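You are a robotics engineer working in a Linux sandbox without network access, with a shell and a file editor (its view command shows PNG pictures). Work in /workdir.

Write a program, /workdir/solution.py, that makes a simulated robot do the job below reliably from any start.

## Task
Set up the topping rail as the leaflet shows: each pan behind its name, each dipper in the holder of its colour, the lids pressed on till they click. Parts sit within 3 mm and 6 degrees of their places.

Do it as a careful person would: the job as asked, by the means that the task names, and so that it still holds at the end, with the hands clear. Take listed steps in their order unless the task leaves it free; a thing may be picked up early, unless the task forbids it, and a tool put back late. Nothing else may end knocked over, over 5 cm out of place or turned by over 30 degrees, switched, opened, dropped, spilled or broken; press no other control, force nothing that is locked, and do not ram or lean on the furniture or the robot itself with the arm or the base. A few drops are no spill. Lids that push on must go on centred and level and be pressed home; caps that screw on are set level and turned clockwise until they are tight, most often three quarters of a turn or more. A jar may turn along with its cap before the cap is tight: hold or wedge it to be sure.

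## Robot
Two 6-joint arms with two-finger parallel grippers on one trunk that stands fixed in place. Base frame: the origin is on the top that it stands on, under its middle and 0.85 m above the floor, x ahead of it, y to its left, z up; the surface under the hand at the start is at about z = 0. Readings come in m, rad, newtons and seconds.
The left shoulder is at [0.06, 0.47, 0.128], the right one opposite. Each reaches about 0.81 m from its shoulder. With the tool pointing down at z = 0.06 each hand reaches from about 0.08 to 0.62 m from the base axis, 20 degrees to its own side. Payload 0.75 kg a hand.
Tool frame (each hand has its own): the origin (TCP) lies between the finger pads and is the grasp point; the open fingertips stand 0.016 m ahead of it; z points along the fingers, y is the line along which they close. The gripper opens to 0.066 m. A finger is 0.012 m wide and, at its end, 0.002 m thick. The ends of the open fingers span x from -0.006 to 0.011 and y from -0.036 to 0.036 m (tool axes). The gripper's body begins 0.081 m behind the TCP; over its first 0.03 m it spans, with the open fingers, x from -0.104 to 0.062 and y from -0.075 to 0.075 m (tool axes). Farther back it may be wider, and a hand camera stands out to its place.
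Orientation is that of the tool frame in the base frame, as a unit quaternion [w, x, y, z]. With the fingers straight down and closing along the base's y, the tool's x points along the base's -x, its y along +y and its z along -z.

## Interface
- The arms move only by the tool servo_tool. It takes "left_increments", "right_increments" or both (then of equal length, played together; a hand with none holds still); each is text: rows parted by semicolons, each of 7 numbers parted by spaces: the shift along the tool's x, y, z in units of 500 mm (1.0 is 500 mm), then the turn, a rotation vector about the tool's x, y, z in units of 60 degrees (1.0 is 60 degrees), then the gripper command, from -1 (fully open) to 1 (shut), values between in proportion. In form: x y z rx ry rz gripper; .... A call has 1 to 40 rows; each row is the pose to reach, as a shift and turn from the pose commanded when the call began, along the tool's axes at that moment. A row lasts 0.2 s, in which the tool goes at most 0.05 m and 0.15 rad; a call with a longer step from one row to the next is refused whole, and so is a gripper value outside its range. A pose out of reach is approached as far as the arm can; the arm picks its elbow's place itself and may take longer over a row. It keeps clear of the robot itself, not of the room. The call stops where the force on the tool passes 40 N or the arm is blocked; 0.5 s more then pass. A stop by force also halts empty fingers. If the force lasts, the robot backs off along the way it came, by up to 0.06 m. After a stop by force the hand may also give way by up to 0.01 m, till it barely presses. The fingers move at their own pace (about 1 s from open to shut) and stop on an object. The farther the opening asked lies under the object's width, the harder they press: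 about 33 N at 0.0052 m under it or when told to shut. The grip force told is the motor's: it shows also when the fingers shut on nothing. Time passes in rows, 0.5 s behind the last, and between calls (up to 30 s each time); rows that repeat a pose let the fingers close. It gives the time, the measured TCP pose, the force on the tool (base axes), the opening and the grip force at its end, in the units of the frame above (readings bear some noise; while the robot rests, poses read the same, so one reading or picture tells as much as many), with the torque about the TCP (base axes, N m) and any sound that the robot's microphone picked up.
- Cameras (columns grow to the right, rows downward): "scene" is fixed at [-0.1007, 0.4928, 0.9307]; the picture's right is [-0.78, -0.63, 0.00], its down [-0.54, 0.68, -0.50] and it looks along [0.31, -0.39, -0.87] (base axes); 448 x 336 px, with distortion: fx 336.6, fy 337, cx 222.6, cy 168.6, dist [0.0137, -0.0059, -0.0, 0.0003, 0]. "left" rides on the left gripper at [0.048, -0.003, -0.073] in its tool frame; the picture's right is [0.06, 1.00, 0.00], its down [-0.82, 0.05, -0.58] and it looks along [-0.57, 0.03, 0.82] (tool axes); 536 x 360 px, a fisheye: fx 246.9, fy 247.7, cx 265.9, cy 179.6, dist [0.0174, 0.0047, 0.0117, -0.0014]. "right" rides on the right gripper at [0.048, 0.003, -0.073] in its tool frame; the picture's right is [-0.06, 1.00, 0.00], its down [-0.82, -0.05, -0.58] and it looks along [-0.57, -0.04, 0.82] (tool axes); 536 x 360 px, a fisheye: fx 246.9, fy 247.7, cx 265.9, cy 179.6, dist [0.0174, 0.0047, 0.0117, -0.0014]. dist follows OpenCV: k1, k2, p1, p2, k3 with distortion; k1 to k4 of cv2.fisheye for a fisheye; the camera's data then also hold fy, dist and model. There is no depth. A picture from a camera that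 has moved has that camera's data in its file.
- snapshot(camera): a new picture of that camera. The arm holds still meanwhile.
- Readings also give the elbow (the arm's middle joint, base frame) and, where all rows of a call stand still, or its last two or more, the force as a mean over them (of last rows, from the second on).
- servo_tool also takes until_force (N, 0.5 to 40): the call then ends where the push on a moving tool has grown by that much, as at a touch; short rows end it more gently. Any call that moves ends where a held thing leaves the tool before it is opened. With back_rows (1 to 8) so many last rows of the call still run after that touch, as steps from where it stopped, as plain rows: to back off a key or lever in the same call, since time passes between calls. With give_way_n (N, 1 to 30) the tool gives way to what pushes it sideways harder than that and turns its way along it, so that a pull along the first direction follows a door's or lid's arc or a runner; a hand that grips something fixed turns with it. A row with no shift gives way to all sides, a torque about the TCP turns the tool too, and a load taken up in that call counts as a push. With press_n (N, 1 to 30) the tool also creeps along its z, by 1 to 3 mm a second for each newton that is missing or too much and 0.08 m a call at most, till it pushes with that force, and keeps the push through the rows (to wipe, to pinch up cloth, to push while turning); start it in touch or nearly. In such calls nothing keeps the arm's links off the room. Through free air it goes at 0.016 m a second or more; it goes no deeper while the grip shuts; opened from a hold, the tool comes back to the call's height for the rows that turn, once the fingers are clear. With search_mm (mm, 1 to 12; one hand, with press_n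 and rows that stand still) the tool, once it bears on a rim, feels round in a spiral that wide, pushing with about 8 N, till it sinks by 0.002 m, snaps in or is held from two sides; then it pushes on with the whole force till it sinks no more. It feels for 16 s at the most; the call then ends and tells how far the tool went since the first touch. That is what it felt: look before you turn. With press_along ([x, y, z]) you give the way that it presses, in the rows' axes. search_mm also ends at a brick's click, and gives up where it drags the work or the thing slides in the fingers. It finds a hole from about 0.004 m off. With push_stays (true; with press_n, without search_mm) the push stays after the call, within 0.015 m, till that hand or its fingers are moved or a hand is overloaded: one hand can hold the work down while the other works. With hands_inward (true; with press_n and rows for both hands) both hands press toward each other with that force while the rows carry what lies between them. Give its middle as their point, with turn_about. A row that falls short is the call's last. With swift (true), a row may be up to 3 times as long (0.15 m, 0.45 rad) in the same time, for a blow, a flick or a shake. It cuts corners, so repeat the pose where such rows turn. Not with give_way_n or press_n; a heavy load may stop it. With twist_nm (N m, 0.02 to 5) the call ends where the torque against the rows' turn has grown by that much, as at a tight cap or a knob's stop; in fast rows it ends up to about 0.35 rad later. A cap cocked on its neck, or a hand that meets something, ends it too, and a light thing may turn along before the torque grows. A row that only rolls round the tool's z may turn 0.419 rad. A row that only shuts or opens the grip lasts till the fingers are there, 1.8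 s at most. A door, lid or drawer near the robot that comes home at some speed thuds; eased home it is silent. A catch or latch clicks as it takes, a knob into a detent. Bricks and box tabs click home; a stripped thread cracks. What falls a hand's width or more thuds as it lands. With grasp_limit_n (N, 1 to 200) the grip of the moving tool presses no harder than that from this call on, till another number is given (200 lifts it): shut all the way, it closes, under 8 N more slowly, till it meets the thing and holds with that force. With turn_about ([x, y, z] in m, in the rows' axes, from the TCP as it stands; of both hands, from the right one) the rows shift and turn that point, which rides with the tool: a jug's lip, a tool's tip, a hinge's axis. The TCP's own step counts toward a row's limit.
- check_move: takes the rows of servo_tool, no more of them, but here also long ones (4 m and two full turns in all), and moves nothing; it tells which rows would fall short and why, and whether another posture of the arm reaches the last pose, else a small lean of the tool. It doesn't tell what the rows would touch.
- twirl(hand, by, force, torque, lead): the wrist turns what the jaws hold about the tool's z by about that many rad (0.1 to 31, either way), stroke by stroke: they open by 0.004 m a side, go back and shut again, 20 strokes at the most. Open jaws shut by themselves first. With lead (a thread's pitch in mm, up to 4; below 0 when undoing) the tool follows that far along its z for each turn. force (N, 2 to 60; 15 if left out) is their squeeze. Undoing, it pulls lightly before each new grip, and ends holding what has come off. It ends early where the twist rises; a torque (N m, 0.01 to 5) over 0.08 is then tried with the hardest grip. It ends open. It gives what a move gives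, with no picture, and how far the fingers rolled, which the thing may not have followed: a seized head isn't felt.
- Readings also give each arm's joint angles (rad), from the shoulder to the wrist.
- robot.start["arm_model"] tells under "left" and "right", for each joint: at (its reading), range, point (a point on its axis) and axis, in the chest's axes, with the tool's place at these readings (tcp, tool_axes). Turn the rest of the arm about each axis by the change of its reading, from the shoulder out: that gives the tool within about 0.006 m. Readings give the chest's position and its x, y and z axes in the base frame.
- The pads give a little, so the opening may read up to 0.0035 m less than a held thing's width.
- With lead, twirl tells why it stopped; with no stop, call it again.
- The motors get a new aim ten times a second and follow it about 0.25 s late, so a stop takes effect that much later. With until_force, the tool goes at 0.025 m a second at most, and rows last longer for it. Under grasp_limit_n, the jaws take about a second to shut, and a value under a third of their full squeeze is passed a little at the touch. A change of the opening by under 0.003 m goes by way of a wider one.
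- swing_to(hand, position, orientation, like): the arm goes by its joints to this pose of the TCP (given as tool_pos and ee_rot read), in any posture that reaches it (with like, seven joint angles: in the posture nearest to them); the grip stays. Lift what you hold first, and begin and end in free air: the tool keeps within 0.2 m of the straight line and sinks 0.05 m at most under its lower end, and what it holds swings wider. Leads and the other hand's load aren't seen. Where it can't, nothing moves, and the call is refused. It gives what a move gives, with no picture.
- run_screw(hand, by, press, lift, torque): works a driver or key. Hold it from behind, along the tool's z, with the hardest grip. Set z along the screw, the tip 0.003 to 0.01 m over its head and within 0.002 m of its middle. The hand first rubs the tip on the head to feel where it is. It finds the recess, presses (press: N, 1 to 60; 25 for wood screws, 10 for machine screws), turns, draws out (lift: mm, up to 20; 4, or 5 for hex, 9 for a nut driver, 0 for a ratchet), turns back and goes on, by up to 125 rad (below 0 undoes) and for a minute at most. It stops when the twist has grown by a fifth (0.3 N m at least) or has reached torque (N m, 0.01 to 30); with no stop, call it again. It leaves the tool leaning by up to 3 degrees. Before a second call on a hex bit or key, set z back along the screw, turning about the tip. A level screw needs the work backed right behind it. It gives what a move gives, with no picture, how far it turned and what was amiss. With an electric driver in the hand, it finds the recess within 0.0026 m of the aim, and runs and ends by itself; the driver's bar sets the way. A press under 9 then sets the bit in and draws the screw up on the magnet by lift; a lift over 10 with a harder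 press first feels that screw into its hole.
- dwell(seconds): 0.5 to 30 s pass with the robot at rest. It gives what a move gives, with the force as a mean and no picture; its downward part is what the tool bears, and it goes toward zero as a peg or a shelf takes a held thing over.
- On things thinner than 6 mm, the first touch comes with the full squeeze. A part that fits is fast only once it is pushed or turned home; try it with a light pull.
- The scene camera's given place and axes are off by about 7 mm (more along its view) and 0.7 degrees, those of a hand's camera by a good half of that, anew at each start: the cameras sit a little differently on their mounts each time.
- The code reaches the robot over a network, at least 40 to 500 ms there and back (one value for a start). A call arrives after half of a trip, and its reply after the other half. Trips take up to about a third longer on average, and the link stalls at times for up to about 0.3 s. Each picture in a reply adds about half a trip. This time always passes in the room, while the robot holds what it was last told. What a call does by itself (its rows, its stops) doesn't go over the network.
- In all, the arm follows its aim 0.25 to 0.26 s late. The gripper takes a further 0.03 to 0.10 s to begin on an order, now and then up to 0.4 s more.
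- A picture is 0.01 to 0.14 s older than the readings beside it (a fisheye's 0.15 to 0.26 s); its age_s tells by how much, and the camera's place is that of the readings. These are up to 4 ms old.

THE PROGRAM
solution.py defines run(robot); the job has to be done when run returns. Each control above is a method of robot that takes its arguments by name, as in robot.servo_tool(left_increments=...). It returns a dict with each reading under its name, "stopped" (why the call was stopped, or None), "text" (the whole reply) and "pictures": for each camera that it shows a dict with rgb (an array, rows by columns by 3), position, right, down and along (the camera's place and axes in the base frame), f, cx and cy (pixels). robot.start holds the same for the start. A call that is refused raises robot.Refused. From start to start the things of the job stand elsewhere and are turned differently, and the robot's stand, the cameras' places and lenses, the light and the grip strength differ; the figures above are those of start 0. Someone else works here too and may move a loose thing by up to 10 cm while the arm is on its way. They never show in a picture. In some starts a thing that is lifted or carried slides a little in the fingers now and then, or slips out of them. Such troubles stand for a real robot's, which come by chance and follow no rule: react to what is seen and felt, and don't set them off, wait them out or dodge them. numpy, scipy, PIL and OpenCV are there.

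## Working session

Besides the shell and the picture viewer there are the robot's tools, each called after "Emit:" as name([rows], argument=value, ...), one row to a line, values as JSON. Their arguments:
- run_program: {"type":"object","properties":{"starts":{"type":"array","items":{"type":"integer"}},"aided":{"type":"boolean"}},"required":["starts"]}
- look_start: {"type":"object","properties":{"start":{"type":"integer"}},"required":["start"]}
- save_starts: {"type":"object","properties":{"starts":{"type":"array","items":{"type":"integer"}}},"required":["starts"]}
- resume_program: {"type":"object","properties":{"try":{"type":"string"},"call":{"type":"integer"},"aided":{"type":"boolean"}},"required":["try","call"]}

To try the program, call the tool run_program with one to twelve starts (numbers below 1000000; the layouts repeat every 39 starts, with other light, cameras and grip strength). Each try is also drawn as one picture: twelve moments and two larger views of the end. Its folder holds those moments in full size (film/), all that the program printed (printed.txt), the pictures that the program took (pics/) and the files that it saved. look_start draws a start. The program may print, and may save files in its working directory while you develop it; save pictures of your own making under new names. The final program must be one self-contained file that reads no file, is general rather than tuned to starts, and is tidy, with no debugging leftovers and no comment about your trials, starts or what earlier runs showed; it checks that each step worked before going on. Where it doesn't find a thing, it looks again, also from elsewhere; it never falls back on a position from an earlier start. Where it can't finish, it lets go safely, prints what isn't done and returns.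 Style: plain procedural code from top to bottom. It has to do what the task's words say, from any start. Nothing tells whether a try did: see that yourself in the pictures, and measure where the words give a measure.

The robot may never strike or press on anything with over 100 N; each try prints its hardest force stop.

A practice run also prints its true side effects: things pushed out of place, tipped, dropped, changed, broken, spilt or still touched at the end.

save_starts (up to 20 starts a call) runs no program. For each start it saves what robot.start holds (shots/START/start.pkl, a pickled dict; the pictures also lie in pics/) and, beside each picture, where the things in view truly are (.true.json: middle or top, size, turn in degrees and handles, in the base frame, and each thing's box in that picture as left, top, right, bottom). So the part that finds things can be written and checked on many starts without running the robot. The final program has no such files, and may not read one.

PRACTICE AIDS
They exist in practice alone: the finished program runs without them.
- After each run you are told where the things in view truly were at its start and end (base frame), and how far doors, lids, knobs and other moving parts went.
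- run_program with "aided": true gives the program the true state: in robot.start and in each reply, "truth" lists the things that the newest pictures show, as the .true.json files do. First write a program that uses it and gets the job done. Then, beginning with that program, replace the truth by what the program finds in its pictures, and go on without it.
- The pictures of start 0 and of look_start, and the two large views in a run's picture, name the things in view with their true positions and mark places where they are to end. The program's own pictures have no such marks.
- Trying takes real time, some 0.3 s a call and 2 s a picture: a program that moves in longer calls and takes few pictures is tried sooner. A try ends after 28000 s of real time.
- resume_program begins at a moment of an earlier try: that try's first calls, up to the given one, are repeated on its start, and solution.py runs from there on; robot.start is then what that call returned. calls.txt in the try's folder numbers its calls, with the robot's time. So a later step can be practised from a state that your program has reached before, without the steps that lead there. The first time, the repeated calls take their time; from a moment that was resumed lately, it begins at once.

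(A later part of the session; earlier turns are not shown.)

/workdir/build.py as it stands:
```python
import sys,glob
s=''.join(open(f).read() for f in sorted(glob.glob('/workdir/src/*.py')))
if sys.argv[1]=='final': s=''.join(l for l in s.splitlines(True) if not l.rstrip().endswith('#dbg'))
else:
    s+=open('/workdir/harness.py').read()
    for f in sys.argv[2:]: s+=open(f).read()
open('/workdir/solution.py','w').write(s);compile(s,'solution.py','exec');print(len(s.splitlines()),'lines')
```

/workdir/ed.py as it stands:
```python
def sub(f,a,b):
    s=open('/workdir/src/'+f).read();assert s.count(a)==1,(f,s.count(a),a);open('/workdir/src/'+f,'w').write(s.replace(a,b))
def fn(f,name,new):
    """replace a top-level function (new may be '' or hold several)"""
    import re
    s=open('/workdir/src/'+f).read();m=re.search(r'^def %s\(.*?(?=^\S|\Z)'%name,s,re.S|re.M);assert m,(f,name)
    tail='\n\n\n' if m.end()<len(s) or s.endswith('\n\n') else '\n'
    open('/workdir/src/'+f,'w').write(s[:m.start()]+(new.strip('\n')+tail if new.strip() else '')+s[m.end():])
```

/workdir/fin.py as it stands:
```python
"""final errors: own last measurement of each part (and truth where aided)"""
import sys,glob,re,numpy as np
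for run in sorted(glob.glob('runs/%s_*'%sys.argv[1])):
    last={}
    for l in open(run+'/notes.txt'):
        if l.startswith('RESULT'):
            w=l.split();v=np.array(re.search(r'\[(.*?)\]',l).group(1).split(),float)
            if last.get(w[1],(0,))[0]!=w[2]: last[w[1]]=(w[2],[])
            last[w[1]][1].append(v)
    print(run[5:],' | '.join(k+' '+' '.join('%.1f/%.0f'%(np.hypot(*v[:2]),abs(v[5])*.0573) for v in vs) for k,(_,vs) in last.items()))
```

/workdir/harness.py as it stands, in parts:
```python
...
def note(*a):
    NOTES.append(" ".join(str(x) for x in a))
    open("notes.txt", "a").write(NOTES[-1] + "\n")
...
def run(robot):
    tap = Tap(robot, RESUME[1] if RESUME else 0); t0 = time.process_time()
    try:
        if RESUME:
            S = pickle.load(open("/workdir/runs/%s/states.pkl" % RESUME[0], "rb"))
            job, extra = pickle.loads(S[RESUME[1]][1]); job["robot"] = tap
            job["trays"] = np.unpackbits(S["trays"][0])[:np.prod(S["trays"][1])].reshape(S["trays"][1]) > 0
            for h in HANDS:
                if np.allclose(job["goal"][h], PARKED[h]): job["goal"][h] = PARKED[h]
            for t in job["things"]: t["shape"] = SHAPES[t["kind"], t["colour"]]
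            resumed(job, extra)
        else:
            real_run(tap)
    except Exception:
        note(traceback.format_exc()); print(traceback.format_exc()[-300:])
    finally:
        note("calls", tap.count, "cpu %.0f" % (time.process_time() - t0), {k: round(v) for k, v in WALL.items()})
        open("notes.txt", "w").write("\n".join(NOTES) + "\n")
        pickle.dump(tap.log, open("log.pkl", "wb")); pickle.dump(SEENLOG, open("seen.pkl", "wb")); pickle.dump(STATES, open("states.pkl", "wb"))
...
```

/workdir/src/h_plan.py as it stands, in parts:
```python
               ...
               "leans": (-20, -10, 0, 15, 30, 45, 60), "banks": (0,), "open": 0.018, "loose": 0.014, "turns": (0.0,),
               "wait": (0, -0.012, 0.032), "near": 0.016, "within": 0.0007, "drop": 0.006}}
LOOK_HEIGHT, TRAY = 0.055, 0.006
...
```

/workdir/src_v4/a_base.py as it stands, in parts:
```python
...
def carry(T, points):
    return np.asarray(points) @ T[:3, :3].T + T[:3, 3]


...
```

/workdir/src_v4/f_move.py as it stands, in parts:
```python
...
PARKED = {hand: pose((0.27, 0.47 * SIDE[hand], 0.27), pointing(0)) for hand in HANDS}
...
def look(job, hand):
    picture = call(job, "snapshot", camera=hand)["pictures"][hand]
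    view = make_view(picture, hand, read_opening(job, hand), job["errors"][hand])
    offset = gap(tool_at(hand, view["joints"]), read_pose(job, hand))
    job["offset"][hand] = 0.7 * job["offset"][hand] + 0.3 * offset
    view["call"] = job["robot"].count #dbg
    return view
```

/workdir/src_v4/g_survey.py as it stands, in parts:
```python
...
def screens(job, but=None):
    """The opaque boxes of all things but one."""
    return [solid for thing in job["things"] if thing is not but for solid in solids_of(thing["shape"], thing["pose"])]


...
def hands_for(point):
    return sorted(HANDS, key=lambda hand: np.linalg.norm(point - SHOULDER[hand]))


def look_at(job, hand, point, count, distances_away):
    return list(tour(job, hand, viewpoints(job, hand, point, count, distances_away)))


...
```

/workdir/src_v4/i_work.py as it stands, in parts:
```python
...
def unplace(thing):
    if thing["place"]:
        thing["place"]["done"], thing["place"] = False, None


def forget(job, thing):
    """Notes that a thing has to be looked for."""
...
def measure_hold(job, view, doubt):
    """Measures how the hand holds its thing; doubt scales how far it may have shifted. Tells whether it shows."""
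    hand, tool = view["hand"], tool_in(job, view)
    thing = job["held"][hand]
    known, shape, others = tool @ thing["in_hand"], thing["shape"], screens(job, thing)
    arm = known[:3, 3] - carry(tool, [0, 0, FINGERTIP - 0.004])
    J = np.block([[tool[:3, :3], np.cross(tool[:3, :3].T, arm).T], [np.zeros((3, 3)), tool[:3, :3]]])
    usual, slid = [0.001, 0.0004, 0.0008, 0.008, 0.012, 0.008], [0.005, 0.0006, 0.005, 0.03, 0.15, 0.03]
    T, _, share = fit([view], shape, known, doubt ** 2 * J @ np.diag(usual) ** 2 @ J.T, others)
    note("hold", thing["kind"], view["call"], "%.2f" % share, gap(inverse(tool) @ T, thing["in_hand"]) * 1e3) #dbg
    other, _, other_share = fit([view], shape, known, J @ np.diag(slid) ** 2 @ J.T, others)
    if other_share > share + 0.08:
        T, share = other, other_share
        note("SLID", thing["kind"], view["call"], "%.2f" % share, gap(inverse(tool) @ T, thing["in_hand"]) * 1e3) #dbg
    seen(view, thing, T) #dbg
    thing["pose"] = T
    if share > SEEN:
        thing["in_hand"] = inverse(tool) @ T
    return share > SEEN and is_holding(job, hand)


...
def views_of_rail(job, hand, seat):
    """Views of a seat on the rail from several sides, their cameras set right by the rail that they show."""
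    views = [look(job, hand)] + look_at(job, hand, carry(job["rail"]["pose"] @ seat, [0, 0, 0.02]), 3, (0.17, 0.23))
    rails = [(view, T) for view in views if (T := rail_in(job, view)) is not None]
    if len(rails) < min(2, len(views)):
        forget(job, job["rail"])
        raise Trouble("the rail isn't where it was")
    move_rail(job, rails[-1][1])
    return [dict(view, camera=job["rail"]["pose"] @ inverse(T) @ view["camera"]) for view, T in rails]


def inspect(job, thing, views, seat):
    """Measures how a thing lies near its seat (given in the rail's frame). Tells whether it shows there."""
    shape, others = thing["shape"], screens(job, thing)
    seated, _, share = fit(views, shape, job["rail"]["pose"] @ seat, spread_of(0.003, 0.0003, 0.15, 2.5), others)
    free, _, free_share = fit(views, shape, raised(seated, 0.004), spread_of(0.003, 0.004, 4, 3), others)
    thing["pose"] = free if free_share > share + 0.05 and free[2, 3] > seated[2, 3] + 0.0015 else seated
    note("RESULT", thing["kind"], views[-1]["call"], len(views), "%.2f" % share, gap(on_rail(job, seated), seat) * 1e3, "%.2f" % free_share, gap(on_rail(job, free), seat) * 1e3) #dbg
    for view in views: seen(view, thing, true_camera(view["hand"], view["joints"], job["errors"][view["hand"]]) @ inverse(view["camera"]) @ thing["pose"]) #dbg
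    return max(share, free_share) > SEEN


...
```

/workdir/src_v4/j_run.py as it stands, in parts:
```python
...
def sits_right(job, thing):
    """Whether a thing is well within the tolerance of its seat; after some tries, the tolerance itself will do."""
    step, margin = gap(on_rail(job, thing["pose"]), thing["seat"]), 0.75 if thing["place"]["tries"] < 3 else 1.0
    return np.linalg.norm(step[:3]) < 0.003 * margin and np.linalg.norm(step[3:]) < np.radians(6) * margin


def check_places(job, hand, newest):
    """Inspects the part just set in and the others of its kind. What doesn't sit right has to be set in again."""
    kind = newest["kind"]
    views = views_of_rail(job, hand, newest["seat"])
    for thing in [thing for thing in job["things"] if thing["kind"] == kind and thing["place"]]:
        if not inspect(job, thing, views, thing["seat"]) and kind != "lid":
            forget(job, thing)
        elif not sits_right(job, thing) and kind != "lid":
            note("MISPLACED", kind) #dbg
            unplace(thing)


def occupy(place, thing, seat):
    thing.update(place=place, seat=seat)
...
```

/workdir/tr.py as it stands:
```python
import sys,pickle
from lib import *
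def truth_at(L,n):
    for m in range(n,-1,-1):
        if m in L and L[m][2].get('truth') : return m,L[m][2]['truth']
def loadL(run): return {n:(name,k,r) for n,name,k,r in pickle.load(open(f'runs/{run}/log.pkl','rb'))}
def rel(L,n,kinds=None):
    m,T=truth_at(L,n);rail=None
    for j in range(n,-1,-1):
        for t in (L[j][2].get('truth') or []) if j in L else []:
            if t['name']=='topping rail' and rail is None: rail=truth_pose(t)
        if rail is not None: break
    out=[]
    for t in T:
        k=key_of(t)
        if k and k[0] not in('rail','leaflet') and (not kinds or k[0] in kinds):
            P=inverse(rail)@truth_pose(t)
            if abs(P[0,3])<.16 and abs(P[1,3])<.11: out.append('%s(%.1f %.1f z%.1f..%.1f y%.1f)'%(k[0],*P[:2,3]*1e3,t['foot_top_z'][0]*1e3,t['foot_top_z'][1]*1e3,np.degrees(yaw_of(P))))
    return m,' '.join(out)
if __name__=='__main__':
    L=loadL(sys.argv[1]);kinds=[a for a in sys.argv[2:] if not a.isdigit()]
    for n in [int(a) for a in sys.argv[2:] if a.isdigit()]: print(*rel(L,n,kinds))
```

```bash
cd /workdir; export OMP_NUM_THREADS=1 OPENBLAS_NUM_THREADS=1; python3 - <<'E'
from ed import *
sub('h_plan.py','"near": 0.016, "within": 0.0007, "drop": 0.006}}','"near": 0.016, "within": 0.0007, "drop": 0.01}}')
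sub('i_work.py','''    if other_share > share + 0.08:
''','''    if other_share > share + 0.08 + 20 * max(0.0, (other - known)[2, 3]):
''')
fn('j_run.py','check_places','''
def check_places(job, hand, newest):
    """Inspects the part just set in and the others of its kind, twice if in doubt. What is amiss is set in again."""
    views = views_of_rail(job, hand, newest["seat"])
    placed = [thing for thing in job["things"] if thing["kind"] == newest["kind"] and thing["place"]]
    for thing in [thing for thing in placed if not (inspect(job, thing, views) and sits_right(job, thing))]:
        note("DOUBT", thing["kind"]) #dbg
        if not inspect(job, thing, views_of_rail(job, hands_for(thing["pose"][:3, 3])[0], thing["seat"])):
            forget(job, thing)
        elif not sits_right(job, thing) and thing["kind"] != "lid":
            note("MISPLACED", thing["kind"]) #dbg
            unplace(thing)
''')
sub('i_work.py','''def inspect(job, thing, views, seat):
    """Measures how a thing lies near its seat (given in the rail's frame). Tells whether it shows there."""
    shape, others = thing["shape"], screens(job, thing)
''','''def inspect(job, thing, views):
    """Measures how a thing lies near its seat on the rail. Tells whether it shows there."""
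    shape, seat, others = thing["shape"], thing["seat"], screens(job, thing)
''')
sub('i_work.py','''    views = [look(job, hand)] + look_at(job, hand, carry(job["rail"]["pose"] @ seat, [0, 0, 0.02]), 3, (0.17, 0.23))
''','''    views = [] if job["goal"][hand] is PARKED[hand] else [look(job, hand)]
    views += look_at(job, hand, carry(job["rail"]["pose"] @ seat, [0, 0, 0.02]), 4 - len(views), (0.17, 0.23))
''')
sub('i_work.py','''    if len(rails) < min(2, len(views)):''','''    if not rails or len(rails) < len(views) / 2:''')
E
cat summ.py; sed -i 's/note("calls", tap.count, "cpu %.0f" % (time.process_time() - t0),/note("calls", tap.count, "cpu %.0f" % (time.process_time() - t0), "MB", __import__("resource").getrusage(0).ru_maxrss >> 10,/' harness.py; grep -E "^(found|  cand|cap|search|misfits)" runs/020_start80/notes.txt | cut -c1-70 | awk 'NR>0' | grep -vE "cand (pan|dipper|lid)" | head -70
```

```text
import sys,glob,pickle,re
from lib import *
def final_errors(L):
    """last true pose of each part in the rail frame"""
    return
for f in sorted(glob.glob('runs/%s_*/notes.txt'%sys.argv[1])):
    T=open(f).read().splitlines();out=[]
    for l in T:
        w=l.split()
        if not w: continue
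        if w[0]=='MOVE': out.append('|%s%s@%s'%(w[1][:3],w[2][0].upper(),w[4]))
        elif w[0] in('RETRY','MISPLACED','SLID','REACH','FORGET','STOP'): out.append(w[0][:5]+(':'+w[1][:3] if w[0]=='FORGET' else ''))
        elif w[0]=='TROUBLE': out.append('[%s]'%' '.join(w[1:])[:60].replace('the ',''))
        elif w[0]=='drag' and out[-1]!='drag': out.append('drag')
        elif w[0]=='Traceback': out.append('CRASH')
    print(f[9:-10],' '.join(out)[:int(sys.argv[2]) if len(sys.argv)>2 else 900],T[-1][:22])
misfits [ 1.3  0.1  1.   0.5  0.6  0.3  0.5  0.3  1.1  0.5  1.7  0.5  
search rail [np.float64(0.87), np.float64(0.65), np.float64(0.4)] [-0.
  cand leaflet None [551.9  61.5   3. ] -88 0.93 0.93
  cand leaflet None [551.3  78.4   2.7] -88 0.77 0.76
  cand leaflet None [553.3  23.3   3.1] -87 0.75 0.63
  cand leaflet None [549.4 130.5   2.3] -87 0.71 0.72
  cand leaflet None [554.8 -13.4   3.2] -87 0.67 0.64
  cand leaflet None [548.8 164.8   1.3] -88 0.64 0.74
found leaflet None [551.9  61.5   3. ] -88 tilt 1.3 2.22
found pan black [457.5 279.8   4.7] 155 tilt 0.3 1.87
found pan yellow [280.4 416.2   5. ] 91 tilt 0.6 1.88
found pan red [436.  414.5   4.5] 94 tilt 0.6 1.85
  cand pack None [ 57.4 287.7  -0.9] 103 0.99 0.88
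  cand pack None [114.  138.4   0. ] 40 0.93 0.84
  cand pack None [ 66.5 275.1   7.3] 101 0.62 0.65
  cand pack None [ 50.1 309.7  -4.1] 103 0.62 0.65
  cand pack None [142.  161.7  -0. ] 40 0.55 0.50
  cand pack None [ 93.3 121.1   0. ] 40 0.54 0.47
found pack None [ 57.4 287.7  -0.9] 103 tilt 1.5 1.87
found pack None [114.  138.4   0. ] 40 tilt 2.1 1.77
found lid None [ 246.9 -332.3    5.8] 88 tilt 0.5 2.01
found lid None [ 405.2 -330.3    6.9] 88 tilt 0.4 1.96
found lid None [ 409.6 -208.3    6.9] 88 tilt 0.3 1.94
found dipper black [ 263.8 -150.2    6.3] -95 tilt 0.4 1.96
found dipper yellow [ 326.  -151.8    6.6] -94 tilt 0.3 2.10
found dipper red [ 201.7 -147.5    6.2] -95 tilt 0.3 2.07
  cand bar None [ 230.2 -260.8    5.6] 95 1.02 0.92
  cand bar None [ 86.2 285.1   1.4] 14 0.91 0.66
  cand bar None [134.1 113.9   6. ] 130 0.78 0.56
  cand bar None [ 154.6 -529.5   -2.5] 132 0.76 0.38
  cand bar None [449.7 -20.6   3.8] 179 0.73 0.71
  cand bar None [ 80.4 307.3   0.6] 14 0.73 0.62
found bar None [ 230.2 -260.8    5.6] 95 tilt 0.1 1.94
  cand bar None [ 85.6 308.2   6.8] 13 0.76 0.47
  cand bar None [ 154.6 -529.5   -2.5] 132 0.76 0.38
  cand bar None [135.5 113.7   6.2] 130 0.75 0.50
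  cand bar None [558.2 -94.   -4.6] 4 0.70 0.59
  cand bar None [447.9 -20.2   3.7] 177 0.69 0.54
  cand bar None [ 130.2 -390.7    7.6] 45 0.69 0.50
search rail [np.float64(0.85), np.float64(0.44), np.float64(0.63)] [-0
  cand bar None [ 576.4 -356.2    1.7] 135 0.81 0.82
  cand bar None [ 85.6 308.2   6.8] 13 0.79 0.47
  cand bar None [137.5 115.8   6.5] 129 0.74 0.51
  cand bar None [ 156.3 -530.2   -4.8] 136 0.71 0.42
  cand bar None [442.1 -21.1   3. ] 9 0.69 0.59
  cand bar None [100.6 161.2   1.7] 132 0.64 0.61
  cand bar None [ 575.9 -356.5    2.4] 134 0.83 0.81
  cand bar None [ 85.6 308.2   6.8] 13 0.75 0.47
  cand bar None [137.5 115.8   6.5] 129 0.73 0.51
  cand bar None [ 156.3 -530.2   -4.8] 136 0.71 0.42
  cand bar None [100.2 162.7   4.2] 131 0.65 0.57
  cand bar None [ 123.8 -397.6   -0.3] 45 0.63 0.53
found bar None [ 575.9 -356.5    2.4] 134 tilt 0.3 1.64
cap [ 1.7 -0.6]
cap [-0.5  1.4]
```

```bash
cd /workdir; sed -i "s/elif w\[0\] in('RETRY',/elif w[0] in('DOUBT','RETRY',/; s/T\[-1\]\[:22\]/T[-1][:26]/" summ.py; python3 build.py dev
```

```text
1905 lines
```

Emit:
run_program(starts=[121,123,125,126,127,130,132,134,135,138,139,140], aided=true)

```text
start 121: the program ran to its end; ended at 1342 s after 640 calls; force stops 0; side effects: none; picture: runs/021_start121/film.png
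truly, at the start (base frame, m): topping rail middle [0.341, 0.039, 0.043], turned -89.0 degrees; tapioca pan middle [0.399, 0.304, 0.033], turned -87.0 degrees; dipper middle [0.29, -0.187, 0.064], turned -87.0 degrees; mango jelly pan middle [0.242, 0.442, 0.033], turned -91.0 degrees; dipper middle [0.352, -0.184, 0.064], turned -87.0 degrees; red bean pan middle [0.397, 0.434, 0.033], turned -88.0 degrees; dipper middle [0.228, -0.19, 0.064], turned -87.0 degrees; ice pack middle [0.284, 0.307, 0.017], turned -89.0 degrees; support bar middle [0.291, -0.278, 0.013], turned -110.0 degrees; ice pack middle [0.142, 0.111, 0.011], turned 112.0 degrees; support bar middle [0.158, -0.101, 0.007], turned 2.0 degrees; pan lid middle [0.438, -0.233, 0.02], turned -87.0 degrees; pan lid middle [0.444, -0.355, 0.02], turned -87.0 degrees; pan lid middle [0.287, -0.371, 0.02], turned -87.0 degrees; right topping tray middle [0.353, -0.287, 0.005], turned -87.0 degrees; topping rail leaflet middle [0.636, 0.109, 0.133], turned -87.0 degrees
truly, at the end (base frame, m): topping rail middle [0.341, 0.039, 0.043], turned -89.0 degrees; tapioca pan middle [0.367, 0.131, 0.062], turned 91.0 degrees; dipper middle [0.282, 0.128, 0.08], turned -89.0 degrees; mango jelly pan middle [0.368, 0.038, 0.062], turned 91.0 degrees; dipper middle [0.284, 0.038, 0.08], turned -89.0 degrees; red bean pan middle [0.372, -0.05, 0.062], turned -88.0 degrees; dipper middle [0.286, -0.052, 0.08], turned -88.0 degrees; ice pack middle [0.368, 0.101, 0.017], turned -89.0 degrees; support bar middle [0.371, -0.005, 0.078], turned 91.0 degrees; ice pack middle [0.371, -0.025, 0.017], turned -88.0 degrees; support bar middle [0.368, 0.085, 0.078], turned -89.0 degrees; pan lid middle [0.372, -0.05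, 0.096], turned -88.0 degrees; pan lid middle [0.367, 0.131, 0.096], turned 92.0 degrees; pan lid middle [0.368, 0.038, 0.096], turned -88.0 degrees; left topping tray middle [0.318, 0.373, 0.005], turned -89.0 degrees; right topping tray middle [0.353, -0.287, 0.005], turned -87.0 degrees
truly, parts that move: middle bench drawer slides from 0 (shut) to 340 (open) mm: 0 at the start, 0 to 0 on the way, 0 at the end; coffee scale tare key slides from 0 (shut) to 2 (open) mm: -0 at the start, -0 to -0 on the way, -0 at the end; coffee scale power key slides from 0 (shut) to 2 (open) mm: -0 at the start, -0 to -0 on the way, -0 at the end
The rail is set up.

start 123: the program ran to its end; ended at 1564 s after 701 calls; force stops 0; side effects: none; picture: runs/021_start123/film.png
truly, at the start (base frame, m): topping rail middle [0.356, -0.014, 0.043], turned -86.0 degrees; tapioca pan middle [0.417, 0.239, 0.033], turned -68.0 degrees; dipper middle [0.305, -0.233, 0.064], turned -100.0 degrees; mango jelly pan middle [0.266, 0.363, 0.033], turned -89.0 degrees; dipper middle [0.366, -0.244, 0.064], turned -100.0 degrees; red bean pan middle [0.422, 0.36, 0.033], turned -86.0 degrees; dipper middle [0.244, -0.222, 0.064], turned -100.0 degrees; ice pack middle [0.312, 0.229, 0.017], turned -87.0 degrees; support bar middle [0.183, -0.003, 0.007], turned 64.0 degrees; ice pack middle [0.136, 0.129, 0.011], turned -30.0 degrees; support bar middle [0.136, -0.099, 0.007], turned -128.0 degrees; pan lid middle [0.439, -0.31, 0.02], turned -100.0 degrees; pan lid middle [0.419, -0.431, 0.02], turned -100.0 degrees; pan lid middle [0.262, -0.411, 0.02], turned -100.0 degrees; right topping tray middle [0.344, -0.345, 0.005], turned -100.0 degrees;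 left topping tray middle [0.344, 0.296, 0.005], turned -87.0 degrees
truly, at the end (base frame, m): topping rail middle [0.356, -0.015, 0.043], turned -86.0 degrees; tapioca pan middle [0.379, 0.077, 0.062], turned -86.0 degrees; dipper middle [0.359, -0.273, 0.026], turned -101.0 degrees; mango jelly pan middle [0.384, -0.014, 0.062], turned 94.0 degrees; dipper middle [0.298, -0.019, 0.08], turned -87.0 degrees; red bean pan middle [0.391, -0.104, 0.062], turned 94.0 degrees; dipper middle [0.305, -0.109, 0.08], turned -85.0 degrees; ice pack middle [0.379, 0.047, 0.017], turned -86.0 degrees; support bar middle [0.381, 0.032, 0.078], turned 94.0 degrees; ice pack middle [0.387, -0.076, 0.017], turned -84.0 degrees; support bar middle [0.387, -0.058, 0.078], turned -86.0 degrees; pan lid middle [0.391, -0.104, 0.096], turned 94.0 degrees; pan lid middle [0.379, 0.077, 0.096], turned 93.0 degrees; pan lid middle [0.384, -0.014, 0.096], turned 94.0 degrees; right topping tray middle [0.344, -0.344, 0.005], turned -100.0 degrees; left topping tray middle [0.344, 0.296, 0.005], turned -87.0 degrees
truly, parts that move: coffee scale tare key slides from 0 (shut) to 2 (open) mm: -0 at the start, -0 to -0 on the way, -0 at the end; coffee scale power key slides from 0 (shut) to 2 (open) mm: -0 at the start, -0 to -0 on the way, -0 at the end; middle bench drawer slides from 0 (shut) to 340 (open) mm: 0 at the start, 0 to 0 on the way, 0 at the end; pocket scale tare key slides from 0 (shut) to 2 (open) mm: -0 at the start, -0 to -0 on the way, -0 at the end; pocket scale power key slides from 0 (shut) to 2 (open) mm: -0 at the start, -0 to -0 on the way, -0 at the end
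Not in place: black dipper.

start 125: the program ran to its end; ended at 1252 s after 593 calls; force stops 0; side effects: none; picture: runs/021_start125/film.png
truly, at the start (base frame, m): topping rail middle [0.304, -0.113, 0.043], turned -96.0 degrees; tapioca pan middle [0.347, 0.119, 0.033], turned -90.0 degrees; dipper middle [0.218, -0.339, 0.064], turned -85.0 degrees; mango jelly pan middle [0.197, 0.264, 0.033], turned -94.0 degrees; dipper middle [0.28, -0.333, 0.064], turned -85.0 degrees; red bean pan middle [0.351, 0.249, 0.033], turned -91.0 degrees; dipper middle [0.157, -0.344, 0.064], turned -85.0 degrees; ice pack middle [0.232, 0.127, 0.017], turned -92.0 degrees; support bar middle [0.058, -0.228, 0.007], turned -128.0 degrees; ice pack middle [0.154, 0.13, 0.017], turned -92.0 degrees; support bar middle [0.292, -0.45, 0.013], turned -175.0 degrees; pan lid middle [0.368, -0.379, 0.02], turned -85.0 degrees; pan lid middle [0.379, -0.501, 0.02], turned -85.0 degrees; pan lid middle [0.222, -0.522, 0.02], turned -85.0 degrees; water pitcher lid middle [0.566, 0.438, 0.288], turned -111.0 degrees; water pitcher middle [0.549, 0.444, 0.15], turned -111.0 degrees
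truly, at the end (base frame, m): topping rail middle [0.304, -0.113, 0.043], turned -96.0 degrees; tapioca pan middle [0.34, -0.028, 0.062], turned -96.0 degrees; dipper middle [0.257, -0.017, 0.08], turned -97.0 degrees; mango jelly pan middle [0.332, -0.118, 0.062], turned 84.0 degrees; dipper middle [0.246, -0.107, 0.08], turned -96.0 degrees; red bean pan middle [0.323, -0.207, 0.062], turned 84.0 degrees; dipper middle [0.237, -0.197, 0.08], turned -96.0 degrees; support bar middle [0.326, -0.161, 0.078], turned 84.0 degrees; support bar middle [0.337, -0.072, 0.078], turned 84.0 degrees; pan lid middle [0.323, -0.207, 0.096], turned 83.0 degrees; pan lid middle [0.34, -0.028, 0.096], turned 84.0 degrees; pan lid middle [0.332, -0.118, 0.096], turned 84.0 degrees; right topping tray middle [0.285, -0.436, 0.005], turned -85.0 degrees; water pitcher lid middle [0.566, 0.438, 0.288], turned -111.0 degrees; water pitcher middle [0.549, 0.444, 0.15], turned -111.0 degrees; left topping tray middle [0.269, 0.191, 0.005], turned -92.0 degrees
truly, parts that move: pocket scale tare key slides from 0 (shut) to 2 (open) mm: -0 at the start, -0 to -0 on the way, -0 at the end; pocket scale power key slides from 0 (shut) to 2 (open) mm: -0 at the start, -0 to -0 on the way, -0 at the end; coffee scale tare key slides from 0 (shut) to 2 (open) mm: -0 at the start, -0 to -0 on the way, -0 at the end; middle bench drawer slides from 0 (shut) to 340 (open) mm: 0 at the start, 0 to 0 on the way, 0 at the end
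The rail is set up.

start 126: the program ran to its end; ended at 2091 s after 660 calls; force stops 0; side effects: none; picture: runs/021_start126/film.png
truly, at the start (base frame, m): topping rail middle [0.348, -0.122, 0.043], turned -91.0 degrees; tapioca pan middle [0.421, 0.168, 0.033], turned -75.0 degrees; dipper middle [0.263, -0.355, 0.064], turned -80.0 degrees; mango jelly pan middle [0.239, 0.269, 0.033], turned -79.0 degrees; dipper middle [0.324, -0.343, 0.064], turned -80.0 degrees; red bean pan middle [0.405, 0.294, 0.033], turned -90.0 degrees; dipper middle [0.202, -0.366, 0.064], turned -80.0 degrees; ice pack middle [0.164, -0.128, 0.011], turned -104.0 degrees; support bar middle [0.262, -0.414, 0.013], turned -80.0 degrees; ice pack middle [0.131, 0.056, 0.011], turned 123.0 degrees; support bar middle [0.506, -0.141, 0.007], turned 7.0 degrees; pan lid middle [0.416, -0.38, 0.02], turned -80.0 degrees; pan lid middle [0.438, -0.5, 0.02], turned -80.0 degrees; pan lid middle [0.264, -0.538, 0.02], turned 146.0 degrees; left topping tray middle [0.328, 0.218, 0.005], turned -77.0 degrees; right topping tray middle [0.339, -0.445, 0.005], turned -80.0 degrees
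truly, at the end (base frame, m): topping rail middle [0.345, -0.128, 0.043], turned -92.0 degrees; tapioca pan middle [0.421, 0.168, 0.033], turned -75.0 degrees; dipper middle [0.263, -0.355, 0.064], turned -80.0 degrees; mango jelly pan middle [0.239, 0.269, 0.033], turned -79.0 degrees; dipper middle [0.324, -0.343, 0.064], turned -80.0 degrees; red bean pan middle [0.405, 0.294, 0.033], turned -90.0 degrees; dipper middle [0.202, -0.366, 0.064], turned -80.0 degrees; ice pack middle [0.37, -0.192, 0.017], turned -93.0 degrees; support bar middle [0.375, -0.084, 0.078], turned 88.0 degrees; ice pack middle [0.375, -0.067, 0.017], turned -93.0 degrees; support bar middle [0.506, -0.141, 0.007], turned 7.0 degrees; pan lid middle [0.416, -0.38, 0.02], turned -80.0 degrees; pan lid middle [0.438, -0.5, 0.02], turned -80.0 degrees; pan lid middle [0.264, -0.538, 0.02], turned 146.0 degrees; right topping tray middle [0.339, -0.445, 0.005], turned -80.0 degrees; water pitcher lid middle [0.616, 0.438, 0.288], turned -111.0 degrees
truly, parts that move: middle bench drawer slides from 0 (shut) to 340 (open) mm: 0 at the start, 0 to 0 on the way, 0 at the end; coffee scale tare key slides from 0 (shut) to 2 (open) mm: -0 at the start, -0 to -0 on the way, -0 at the end
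Not in place: bar, black pan, yellow pan, red pan, lid, lid, lid, black dipper, yellow dipper, red dipper.

start 127: the program ran to its end; ended at 1504 s after 608 calls; force stops 0; side effects: none; picture: runs/021_start127/film.png
truly, at the start (base frame, m): topping rail middle [0.367, -0.069, 0.043], turned -88.0 degrees; tapioca pan middle [0.395, 0.204, 0.033], turned 17.0 degrees; dipper middle [0.298, -0.273, 0.064], turned -96.0 degrees; mango jelly pan middle [0.212, 0.31, 0.033], turned -74.0 degrees; dipper middle [0.36, -0.279, 0.064], turned -96.0 degrees; red bean pan middle [0.363, 0.349, 0.033], turned -71.0 degrees; dipper middle [0.237, -0.266, 0.064], turned -96.0 degrees; ice pack middle [0.292, 0.194, 0.017], turned -72.0 degrees; support bar middle [0.28, -0.329, 0.013], turned -96.0 degrees; ice pack middle [0.218, 0.17, 0.017], turned -72.0 degrees; support bar middle [0.163, -0.04, 0.007], turned -21.0 degrees; pan lid middle [0.438, -0.341, 0.02], turned -96.0 degrees; pan lid middle [0.425, -0.462, 0.02], turned -96.0 degrees; pan lid middle [0.267, -0.453, 0.02], turned -96.0 degrees; right topping tray middle [0.345, -0.381, 0.005], turned -96.0 degrees; left topping tray middle [0.306, 0.267, 0.005], turned -72.0 degrees
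truly, at the end (base frame, m): topping rail middle [0.367, -0.069, 0.043], turned -88.0 degrees; tapioca pan middle [0.392, 0.02, 0.062], turned 92.0 degrees; dipper middle [0.306, 0.018, 0.08], turned -88.0 degrees; mango jelly pan middle [0.394, -0.069, 0.062], turned 92.0 degrees; dipper middle [0.309, -0.072, 0.08], turned -88.0 degrees; red bean pan middle [0.397, -0.159, 0.062], turned 92.0 degrees; dipper middle [0.312, -0.162, 0.08], turned -87.0 degrees; support bar middle [0.393, -0.024, 0.078], turned -88.0 degrees; support bar middle [0.396, -0.113, 0.078], turned 92.0 degrees; pan lid middle [0.397, -0.159, 0.096], turned 93.0 degrees; pan lid middle [0.392, 0.02, 0.096], turned -87.0 degrees; pan lid middle [0.394, -0.069, 0.096], turned 92.0 degrees; right topping tray middle [0.345, -0.381, 0.005], turned -96.0 degrees; left topping tray middle [0.306, 0.267, 0.005], turned -72.0 degrees; water pitcher middle [0.599, 0.494, 0.15], turned -111.0 degrees; coffee scale tare key middle [0.667, -0.586, 0.117], slid to -0.0 (shut 0.0, open 0.002)
truly, parts that move: coffee scale tare key slides from 0 (shut) to 2 (open) mm: -0 at the start, -0 to -0 on the way, -0 at the end; middle bench drawer slides from 0 (shut) to 340 (open) mm: 0 at the start, 0 to 0 on the way, 0 at the end; pocket scale tare key slides from 0 (shut) to 2 (open) mm: -0 at the start, -0 to -0 on the way, -0 at the end
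The rail is set up.

start 130: the program ran to its end; ended at 1566 s after 616 calls; force stops 0; side effects: none; picture: runs/021_start130/film.png
truly, at the start (base frame, m): topping rail middle [0.334, -0.054, 0.043], turned -91.0 degrees; tapioca pan middle [0.418, 0.199, 0.033], turned -96.0 degrees; dipper middle [0.299, -0.282, 0.064], turned -89.0 degrees; mango jelly pan middle [0.282, 0.358, 0.033], turned -100.0 degrees; dipper middle [0.361, -0.281, 0.064], turned -89.0 degrees; red bean pan middle [0.435, 0.327, 0.033], turned -97.0 degrees; dipper middle [0.237, -0.283, 0.064], turned -89.0 degrees; ice pack middle [0.125, 0.038, 0.011], turned -119.0 degrees; support bar middle [0.288, -0.34, 0.013], turned -89.0 degrees; ice pack middle [0.154, 0.259, 0.015], turned -105.0 degrees; support bar middle [0.13, -0.291, 0.007], turned 3.0 degrees; pan lid middle [0.446, -0.333, 0.02], turned -89.0 degrees; pan lid middle [0.448, -0.455, 0.02], turned -89.0 degrees; pan lid middle [0.301, -0.476, 0.02], turned 77.0 degrees; left topping tray middle [0.348, 0.278, 0.005], turned -98.0 degrees; right topping tray middle [0.359, -0.384, 0.005], turned -89.0 degrees
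truly, at the end (base frame, m): topping rail middle [0.334, -0.055, 0.043], turned -91.0 degrees; tapioca pan middle [0.362, 0.033, 0.062], turned -91.0 degrees; dipper middle [0.278, 0.037, 0.08], turned -91.0 degrees; mango jelly pan middle [0.36, -0.057, 0.062], turned 88.0 degrees; dipper middle [0.276, -0.053, 0.08], turned -91.0 degrees; red bean pan middle [0.359, -0.145, 0.062], turned 89.0 degrees; dipper middle [0.273, -0.144, 0.08], turned -91.0 degrees; support bar middle [0.363, -0.011, 0.078], turned -91.0 degrees; support bar middle [0.361, -0.101, 0.078], turned -91.0 degrees; pan lid middle [0.359, -0.145, 0.096], turned 89.0 degrees; pan lid middle [0.362, 0.033, 0.096], turned 89.0 degrees; pan lid middle [0.36, -0.057, 0.096], turned -91.0 degrees; right topping tray middle [0.359, -0.384, 0.005], turned -89.0 degrees; left topping tray middle [0.348, 0.278, 0.005], turned -98.0 degrees; water pitcher lid middle [0.616, 0.488, 0.288], turned -111.0 degrees; water pitcher middle [0.599, 0.494, 0.15], turned -111.0 degrees
truly, parts that move: middle bench drawer slides from 0 (shut) to 340 (open) mm: 0 at the start, 0 to 0 on the way, 0 at the end; coffee scale tare key slides from 0 (shut) to 2 (open) mm: -0 at the start, -0 to -0 on the way, -0 at the end
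The rail is set up.

start 132: the program ran to its end; ended at 1895 s after 859 calls; force stops 0; side effects: none; picture: runs/021_start132/film.png
truly, at the start (base frame, m): topping rail middle [0.346, 0.037, 0.043], turned -89.0 degrees; tapioca pan middle [0.435, 0.335, 0.033], turned -76.0 degrees; dipper middle [0.293, -0.193, 0.064], turned -88.0 degrees; mango jelly pan middle [0.254, 0.439, 0.033], turned -80.0 degrees; dipper middle [0.355, -0.191, 0.064], turned -88.0 degrees; red bean pan middle [0.407, 0.462, 0.033], turned -77.0 degrees; dipper middle [0.231, -0.195, 0.064], turned -88.0 degrees; ice pack middle [0.251, 0.29, 0.017], turned -77.0 degrees; support bar middle [0.135, -0.047, 0.007], turned -139.0 degrees; ice pack middle [0.144, 0.103, 0.011], turned 97.0 degrees; support bar middle [0.128, -0.18, 0.007], turned -26.0 degrees; pan lid middle [0.441, -0.242, 0.02], turned -88.0 degrees; pan lid middle [0.436, -0.373, 0.02], turned -66.0 degrees; pan lid middle [0.287, -0.376, 0.02], turned -88.0 degrees; right topping tray middle [0.354, -0.294, 0.005], turned -88.0 degrees; left topping tray middle [0.342, 0.386, 0.005], turned -78.0 degrees
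truly, at the end (base frame, m): topping rail middle [0.346, 0.037, 0.043], turned -89.0 degrees; tapioca pan middle [0.372, 0.128, 0.062], turned 92.0 degrees; dipper middle [0.286, 0.123, 0.08], turned -88.0 degrees; mango jelly pan middle [0.373, 0.036, 0.062], turned 91.0 degrees; dipper middle [0.288, 0.036, 0.08], turned -88.0 degrees; red bean pan middle [0.375, -0.054, 0.062], turned 92.0 degrees; dipper middle [0.29, -0.054, 0.08], turned -88.0 degrees; ice pack middle [0.373, 0.099, 0.017], turned -89.0 degrees; support bar middle [0.373, 0.083, 0.078], turned 91.0 degrees; ice pack middle [0.377, -0.027, 0.017], turned -89.0 degrees; support bar middle [0.376, -0.008, 0.078], turned 91.0 degrees; pan lid middle [0.373, 0.036, 0.096], turned -88.0 degrees; pan lid middle [0.372, 0.128, 0.096], turned 92.0 degrees; pan lid middle [0.375, -0.054, 0.096], turned 92.0 degrees; left topping tray middle [0.342, 0.386, 0.005], turned -78.0 degrees; right topping tray middle [0.354, -0.294, 0.005], turned -88.0 degrees
truly, parts that move: middle bench drawer slides from 0 (shut) to 340 (open) mm: 0 at the start, 0 to 0 on the way, 0 at the end; coffee scale tare key slides from 0 (shut) to 2 (open) mm: -0 at the start, -0 to -0 on the way, -0 at the end; coffee scale power key slides from 0 (shut) to 2 (open) mm: -0 at the start, -0 to -0 on the way, -0 at the end
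The rail is set up.

start 134: the program ran to its end; ended at 1394 s after 643 calls; force stops 0; side effects: none; picture: runs/021_start134/film.png
truly, at the start (base frame, m): topping rail middle [0.323, 0.035, 0.043], turned -89.0 degrees; tapioca pan middle [0.401, 0.269, 0.033], turned -108.0 degrees; dipper middle [0.313, -0.193, 0.064], turned -90.0 degrees; mango jelly pan middle [0.248, 0.446, 0.033], turned -98.0 degrees; dipper middle [0.375, -0.193, 0.064], turned -90.0 degrees; red bean pan middle [0.4, 0.418, 0.033], turned -95.0 degrees; dipper middle [0.251, -0.193, 0.064], turned -90.0 degrees; ice pack middle [0.132, 0.068, 0.011], turned 127.0 degrees; support bar middle [0.103, -0.128, 0.007], turned -88.0 degrees; ice pack middle [0.195, 0.316, 0.017], turned -96.0 degrees; support bar middle [0.278, -0.277, 0.013], turned -75.0 degrees; pan lid middle [0.459, -0.246, 0.02], turned -90.0 degrees; pan lid middle [0.459, -0.368, 0.02], turned -90.0 degrees; pan lid middle [0.32, -0.381, 0.02], turned 86.0 degrees; left topping tray middle [0.314, 0.368, 0.005], turned -96.0 degrees; right topping tray middle [0.371, -0.296, 0.005], turned -90.0 degrees
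truly, at the end (base frame, m): topping rail middle [0.323, 0.035, 0.043], turned -89.0 degrees; tapioca pan middle [0.35, 0.124, 0.062], turned 90.0 degrees; dipper middle [0.265, 0.124, 0.08], turned -89.0 degrees; mango jelly pan middle [0.351, 0.033, 0.062], turned 91.0 degrees; dipper middle [0.265, 0.035, 0.08], turned -90.0 degrees; red bean pan middle [0.35, -0.056, 0.062], turned 91.0 degrees; dipper middle [0.266, -0.057, 0.08], turned -89.0 degrees; support bar middle [0.351, -0.011, 0.078], turned 91.0 degrees; support bar middle [0.35, 0.079, 0.078], turned -89.0 degrees; pan lid middle [0.351, 0.033, 0.096], turned -89.0 degrees; pan lid middle [0.35, -0.056, 0.096], turned -89.0 degrees; pan lid middle [0.35, 0.124, 0.096], turned 90.0 degrees; left topping tray middle [0.314, 0.368, 0.005], turned -96.0 degrees; right topping tray middle [0.371, -0.296, 0.005], turned -90.0 degrees; water pitcher lid middle [0.616, 0.588, 0.288], turned -111.0 degrees; water pitcher middle [0.599, 0.594, 0.15], turned -111.0 degrees
truly, parts that move: middle bench drawer slides from 0 (shut) to 340 (open) mm: 0 at the start, 0 to 0 on the way, 0 at the end; coffee scale power key slides from 0 (shut) to 2 (open) mm: -0 at the start, -0 to -0 on the way, -0 at the end; coffee scale tare key slides from 0 (shut) to 2 (open) mm: -0 at the start, -0 to -0 on the way, -0 at the end; pocket scale tare key slides from 0 (shut) to 2 (open) mm: -0 at the start, -0 to -0 on the way, -0 at the end
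The rail is set up.

start 135: the program ran to its end; ended at 1477 s after 641 calls; force stops 0; side effects: none; picture: runs/021_start135/film.png
truly, at the start (base frame, m): topping rail middle [0.353, 0.03, 0.043], turned -90.0 degrees; tapioca pan middle [0.415, 0.281, 0.033], turned -88.0 degrees; dipper middle [0.283, -0.191, 0.064], turned -84.0 degrees; mango jelly pan middle [0.26, 0.421, 0.033], turned -92.0 degrees; dipper middle [0.344, -0.184, 0.064], turned -84.0 degrees; red bean pan middle [0.415, 0.411, 0.033], turned -89.0 degrees; dipper middle [0.221, -0.198, 0.064], turned -84.0 degrees; ice pack middle [0.149, 0.082, 0.011], turned 140.0 degrees; support bar middle [0.107, -0.065, 0.007], turned -91.0 degrees; ice pack middle [0.222, 0.286, 0.017], turned -90.0 degrees; support bar middle [0.282, -0.291, 0.013], turned -84.0 degrees; pan lid middle [0.434, -0.227, 0.02], turned -84.0 degrees; pan lid middle [0.447, -0.348, 0.02], turned -84.0 degrees; pan lid middle [0.291, -0.374, 0.02], turned -84.0 degrees; left topping tray middle [0.335, 0.351, 0.005], turned -90.0 degrees; right topping tray middle [0.352, -0.287, 0.005], turned -84.0 degrees
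truly, at the end (base frame, m): topping rail middle [0.353, 0.03, 0.043], turned -90.0 degrees; tapioca pan middle [0.382, 0.121, 0.062], turned 90.0 degrees; dipper middle [0.295, 0.118, 0.08], turned -90.0 degrees; mango jelly pan middle [0.381, 0.029, 0.062], turned -90.0 degrees; dipper middle [0.295, 0.029, 0.08], turned -90.0 degrees; red bean pan middle [0.381, -0.061, 0.062], turned -90.0 degrees; dipper middle [0.295, -0.059, 0.08], turned -90.0 degrees; ice pack middle [0.38, -0.035, 0.017], turned -89.0 degrees; support bar middle [0.381, 0.075, 0.078], turned 90.0 degrees; support bar middle [0.381, -0.016, 0.078], turned 90.0 degrees; pan lid middle [0.381, 0.029, 0.096], turned -90.0 degrees; pan lid middle [0.382, 0.121, 0.096], turned 90.0 degrees; pan lid middle [0.381, -0.061, 0.096], turned 90.0 degrees; left topping tray middle [0.335, 0.351, 0.005], turned -90.0 degrees; right topping tray middle [0.352, -0.287, 0.005], turned -84.0 degrees; water pitcher lid middle [0.616, 0.588, 0.288], turned -111.0 degrees
truly, parts that move: middle bench drawer slides from 0 (shut) to 340 (open) mm: 0 at the start, 0 to 0 on the way, 0 at the end; coffee scale power key slides from 0 (shut) to 2 (open) mm: -0 at the start, -0 to -0 on the way, -0 at the end; coffee scale tare key slides from 0 (shut) to 2 (open) mm: -0 at the start, -0 to -0 on the way, -0 at the end
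The rail is set up.

start 138: the program ran to its end; ended at 1195 s after 554 calls; force stops 0; side effects: none; picture: runs/021_start138/film.png
truly, at the start (base frame, m): topping rail middle [0.325, 0.048, 0.043], turned -92.0 degrees; tapioca pan middle [0.41, 0.275, 0.033], turned -94.0 degrees; dipper middle [0.286, -0.184, 0.064], turned -90.0 degrees; mango jelly pan middle [0.277, 0.444, 0.033], turned 17.0 degrees; dipper middle [0.348, -0.183, 0.064], turned -90.0 degrees; red bean pan middle [0.411, 0.408, 0.033], turned 77.0 degrees; dipper middle [0.224, -0.184, 0.064], turned -90.0 degrees; ice pack middle [0.284, 0.307, 0.017], turned -96.0 degrees; support bar middle [0.491, 0.046, 0.007], turned -160.0 degrees; ice pack middle [0.148, -0.036, 0.011], turned 52.0 degrees; support bar middle [0.113, -0.212, 0.007], turned 169.0 degrees; pan lid middle [0.433, -0.236, 0.02], turned -90.0 degrees; pan lid middle [0.433, -0.358, 0.02], turned -90.0 degrees; pan lid middle [0.258, -0.348, 0.02], turned 37.0 degrees; right topping tray middle [0.345, -0.286, 0.005], turned -90.0 degrees; left topping tray middle [0.326, 0.368, 0.005], turned -96.0 degrees
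truly, at the end (base frame, m): topping rail middle [0.325, 0.048, 0.043], turned -92.0 degrees; tapioca pan middle [0.356, 0.136, 0.062], turned 88.0 degrees; dipper middle [0.271, 0.141, 0.08], turned -93.0 degrees; mango jelly pan middle [0.351, 0.046, 0.062], turned 88.0 degrees; dipper middle [0.267, 0.051, 0.08], turned -92.0 degrees; red bean pan middle [0.348, -0.044, 0.062], turned -92.0 degrees; dipper middle [0.264, -0.041, 0.08], turned -92.0 degrees; ice pack middle [0.354, 0.109, 0.017], turned -92.0 degrees; support bar middle [0.354, 0.091, 0.078], turned 88.0 degrees; ice pack middle [0.35, -0.017, 0.017], turned -92.0 degrees; support bar middle [0.35, 0.002, 0.078], turned -92.0 degrees; pan lid middle [0.351, 0.046, 0.096], turned -92.0 degrees; pan lid middle [0.356, 0.136, 0.096], turned 87.0 degrees; pan lid middle [0.348, -0.044, 0.096], turned -92.0 degrees; left topping tray middle [0.326, 0.368, 0.005], turned -96.0 degrees; right topping tray middle [0.345, -0.286, 0.005], turned -90.0 degrees
truly, parts that move: middle bench drawer slides from 0 (shut) to 340 (open) mm: 0 at the start, 0 to 0 on the way, 0 at the end; coffee scale power key slides from 0 (shut) to 2 (open) mm: -0 at the start, -0 to -0 on the way, -0 at the end; coffee scale tare key slides from 0 (shut) to 2 (open) mm: -0 at the start, -0 to -0 on the way, -0 at the end; pocket scale tare key slides from 0 (shut) to 2 (open) mm: -0 at the start, -0 to -0 on the way, -0 at the end
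The rail is set up.

start 139: the program ran to its end; ended at 1330 s after 603 calls; force stops 0; side effects: none; picture: runs/021_start139/film.png
truly, at the start (base frame, m): topping rail middle [0.34, -0.06, 0.043], turned -90.0 degrees; tapioca pan middle [0.432, 0.161, 0.033], turned -10.0 degrees; dipper middle [0.3, -0.251, 0.064], turned -90.0 degrees; mango jelly pan middle [0.27, 0.315, 0.033], turned -92.0 degrees; dipper middle [0.362, -0.251, 0.064], turned -90.0 degrees; red bean pan middle [0.425, 0.305, 0.033], turned -89.0 degrees; dipper middle [0.238, -0.251, 0.064], turned -90.0 degrees; ice pack middle [0.169, 0.062, 0.011], turned 114.0 degrees; support bar middle [0.265, -0.332, 0.013], turned -109.0 degrees; ice pack middle [0.386, 0.457, 0.011], turned 32.0 degrees; support bar middle [0.153, -0.305, 0.007], turned 162.0 degrees; pan lid middle [0.446, -0.304, 0.02], turned -90.0 degrees; pan lid middle [0.43, -0.443, 0.02], turned 104.0 degrees; pan lid middle [0.273, -0.441, 0.02], turned -96.0 degrees; left topping tray middle [0.345, 0.245, 0.005], turned -90.0 degrees; right topping tray middle [0.358, -0.354, 0.005], turned -90.0 degrees
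truly, at the end (base frame, m): topping rail middle [0.34, -0.06, 0.043], turned -90.0 degrees; tapioca pan middle [0.367, 0.029, 0.062], turned 90.0 degrees; dipper middle [0.282, 0.03, 0.08], turned -90.0 degrees; mango jelly pan middle [0.367, -0.06, 0.062], turned -90.0 degrees; dipper middle [0.281, -0.061, 0.08], turned -90.0 degrees; red bean pan middle [0.368, -0.151, 0.062], turned 90.0 degrees; dipper middle [0.281, -0.149, 0.08], turned -90.0 degrees; ice pack middle [0.367, -0.125, 0.017], turned -89.0 degrees; support bar middle [0.368, -0.015, 0.078], turned 90.0 degrees; ice pack middle [0.367, -0.001, 0.017], turned -90.0 degrees; support bar middle [0.368, -0.105, 0.078], turned -90.0 degrees; pan lid middle [0.368, -0.151, 0.096], turned 91.0 degrees; pan lid middle [0.367, 0.029, 0.096], turned -90.0 degrees; pan lid middle [0.367, -0.06, 0.096], turned 90.0 degrees; right topping tray middle [0.358, -0.354, 0.005], turned -90.0 degrees; left topping tray middle [0.345, 0.245, 0.005], turned -90.0 degrees
truly, parts that move: coffee scale power key slides from 0 (shut) to 2 (open) mm: -0 at the start, -0 to -0 on the way, -0 at the end; coffee scale tare key slides from 0 (shut) to 2 (open) mm: -0 at the start, -0 to -0 on the way, -0 at the end; middle bench drawer slides from 0 (shut) to 340 (open) mm: 0 at the start, 0 to 0 on the way, 0 at the end
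The rail is set up.

start 140: the program ran to its end; ended at 1263 s after 572 calls; force stops 0; side effects: none; picture: runs/021_start140/film.png
truly, at the start (base frame, m): topping rail middle [0.315, 0.051, 0.043], turned -90.0 degrees; tapioca pan middle [0.422, 0.323, 0.033], turned -85.0 degrees; dipper middle [0.287, -0.162, 0.064], turned -90.0 degrees; mango jelly pan middle [0.26, 0.454, 0.033], turned -89.0 degrees; dipper middle [0.349, -0.162, 0.064], turned -90.0 degrees; red bean pan middle [0.402, 0.436, 0.033], turned 96.0 degrees; dipper middle [0.225, -0.162, 0.064], turned -90.0 degrees; ice pack middle [0.466, -0.005, 0.011], turned -73.0 degrees; support bar middle [0.119, -0.201, 0.007], turned 137.0 degrees; ice pack middle [0.118, 0.105, 0.011], turned -51.0 degrees; support bar middle [0.536, -0.243, 0.007], turned -173.0 degrees; pan lid middle [0.433, -0.215, 0.02], turned -90.0 degrees; pan lid middle [0.433, -0.337, 0.02], turned -90.0 degrees; pan lid middle [0.275, -0.345, 0.02], turned -90.0 degrees; right topping tray middle [0.345, -0.265, 0.005], turned -90.0 degrees; left topping tray middle [0.338, 0.388, 0.005], turned -87.0 degrees
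truly, at the end (base frame, m): topping rail middle [0.315, 0.051, 0.043], turned -90.0 degrees; tapioca pan middle [0.343, 0.14, 0.062], turned 90.0 degrees; dipper middle [0.257, 0.139, 0.08], turned -91.0 degrees; mango jelly pan middle [0.343, 0.05, 0.062], turned 90.0 degrees; dipper middle [0.256, 0.052, 0.08], turned -90.0 degrees; red bean pan middle [0.343, -0.04, 0.062], turned 90.0 degrees; dipper middle [0.259, -0.039, 0.08], turned -89.0 degrees; ice pack middle [0.343, -0.013, 0.017], turned -89.0 degrees; support bar middle [0.343, 0.006, 0.078], turned -90.0 degrees; ice pack middle [0.341, 0.111, 0.017], turned -90.0 degrees; support bar middle [0.342, 0.096, 0.078], turned 91.0 degrees; pan lid middle [0.343, 0.05, 0.096], turned -90.0 degrees; pan lid middle [0.343, 0.14, 0.096], turned -90.0 degrees; pan lid middle [0.343, -0.04, 0.096], turned 90.0 degrees; left topping tray middle [0.338, 0.388, 0.005], turned -87.0 degrees; right topping tray middle [0.345, -0.265, 0.005], turned -90.0 degrees
truly, parts that move: middle bench drawer slides from 0 (shut) to 340 (open) mm: 0 at the start, 0 to 0 on the way, 0 at the end; coffee scale tare key slides from 0 (shut) to 2 (open) mm: -0 at the start, -0 to -0 on the way, -0 at the end; coffee scale power key slides from 0 (shut) to 2 (open) mm: -0 at the start, -0 to -0 on the way, -0 at the end
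The rail is set up.
```

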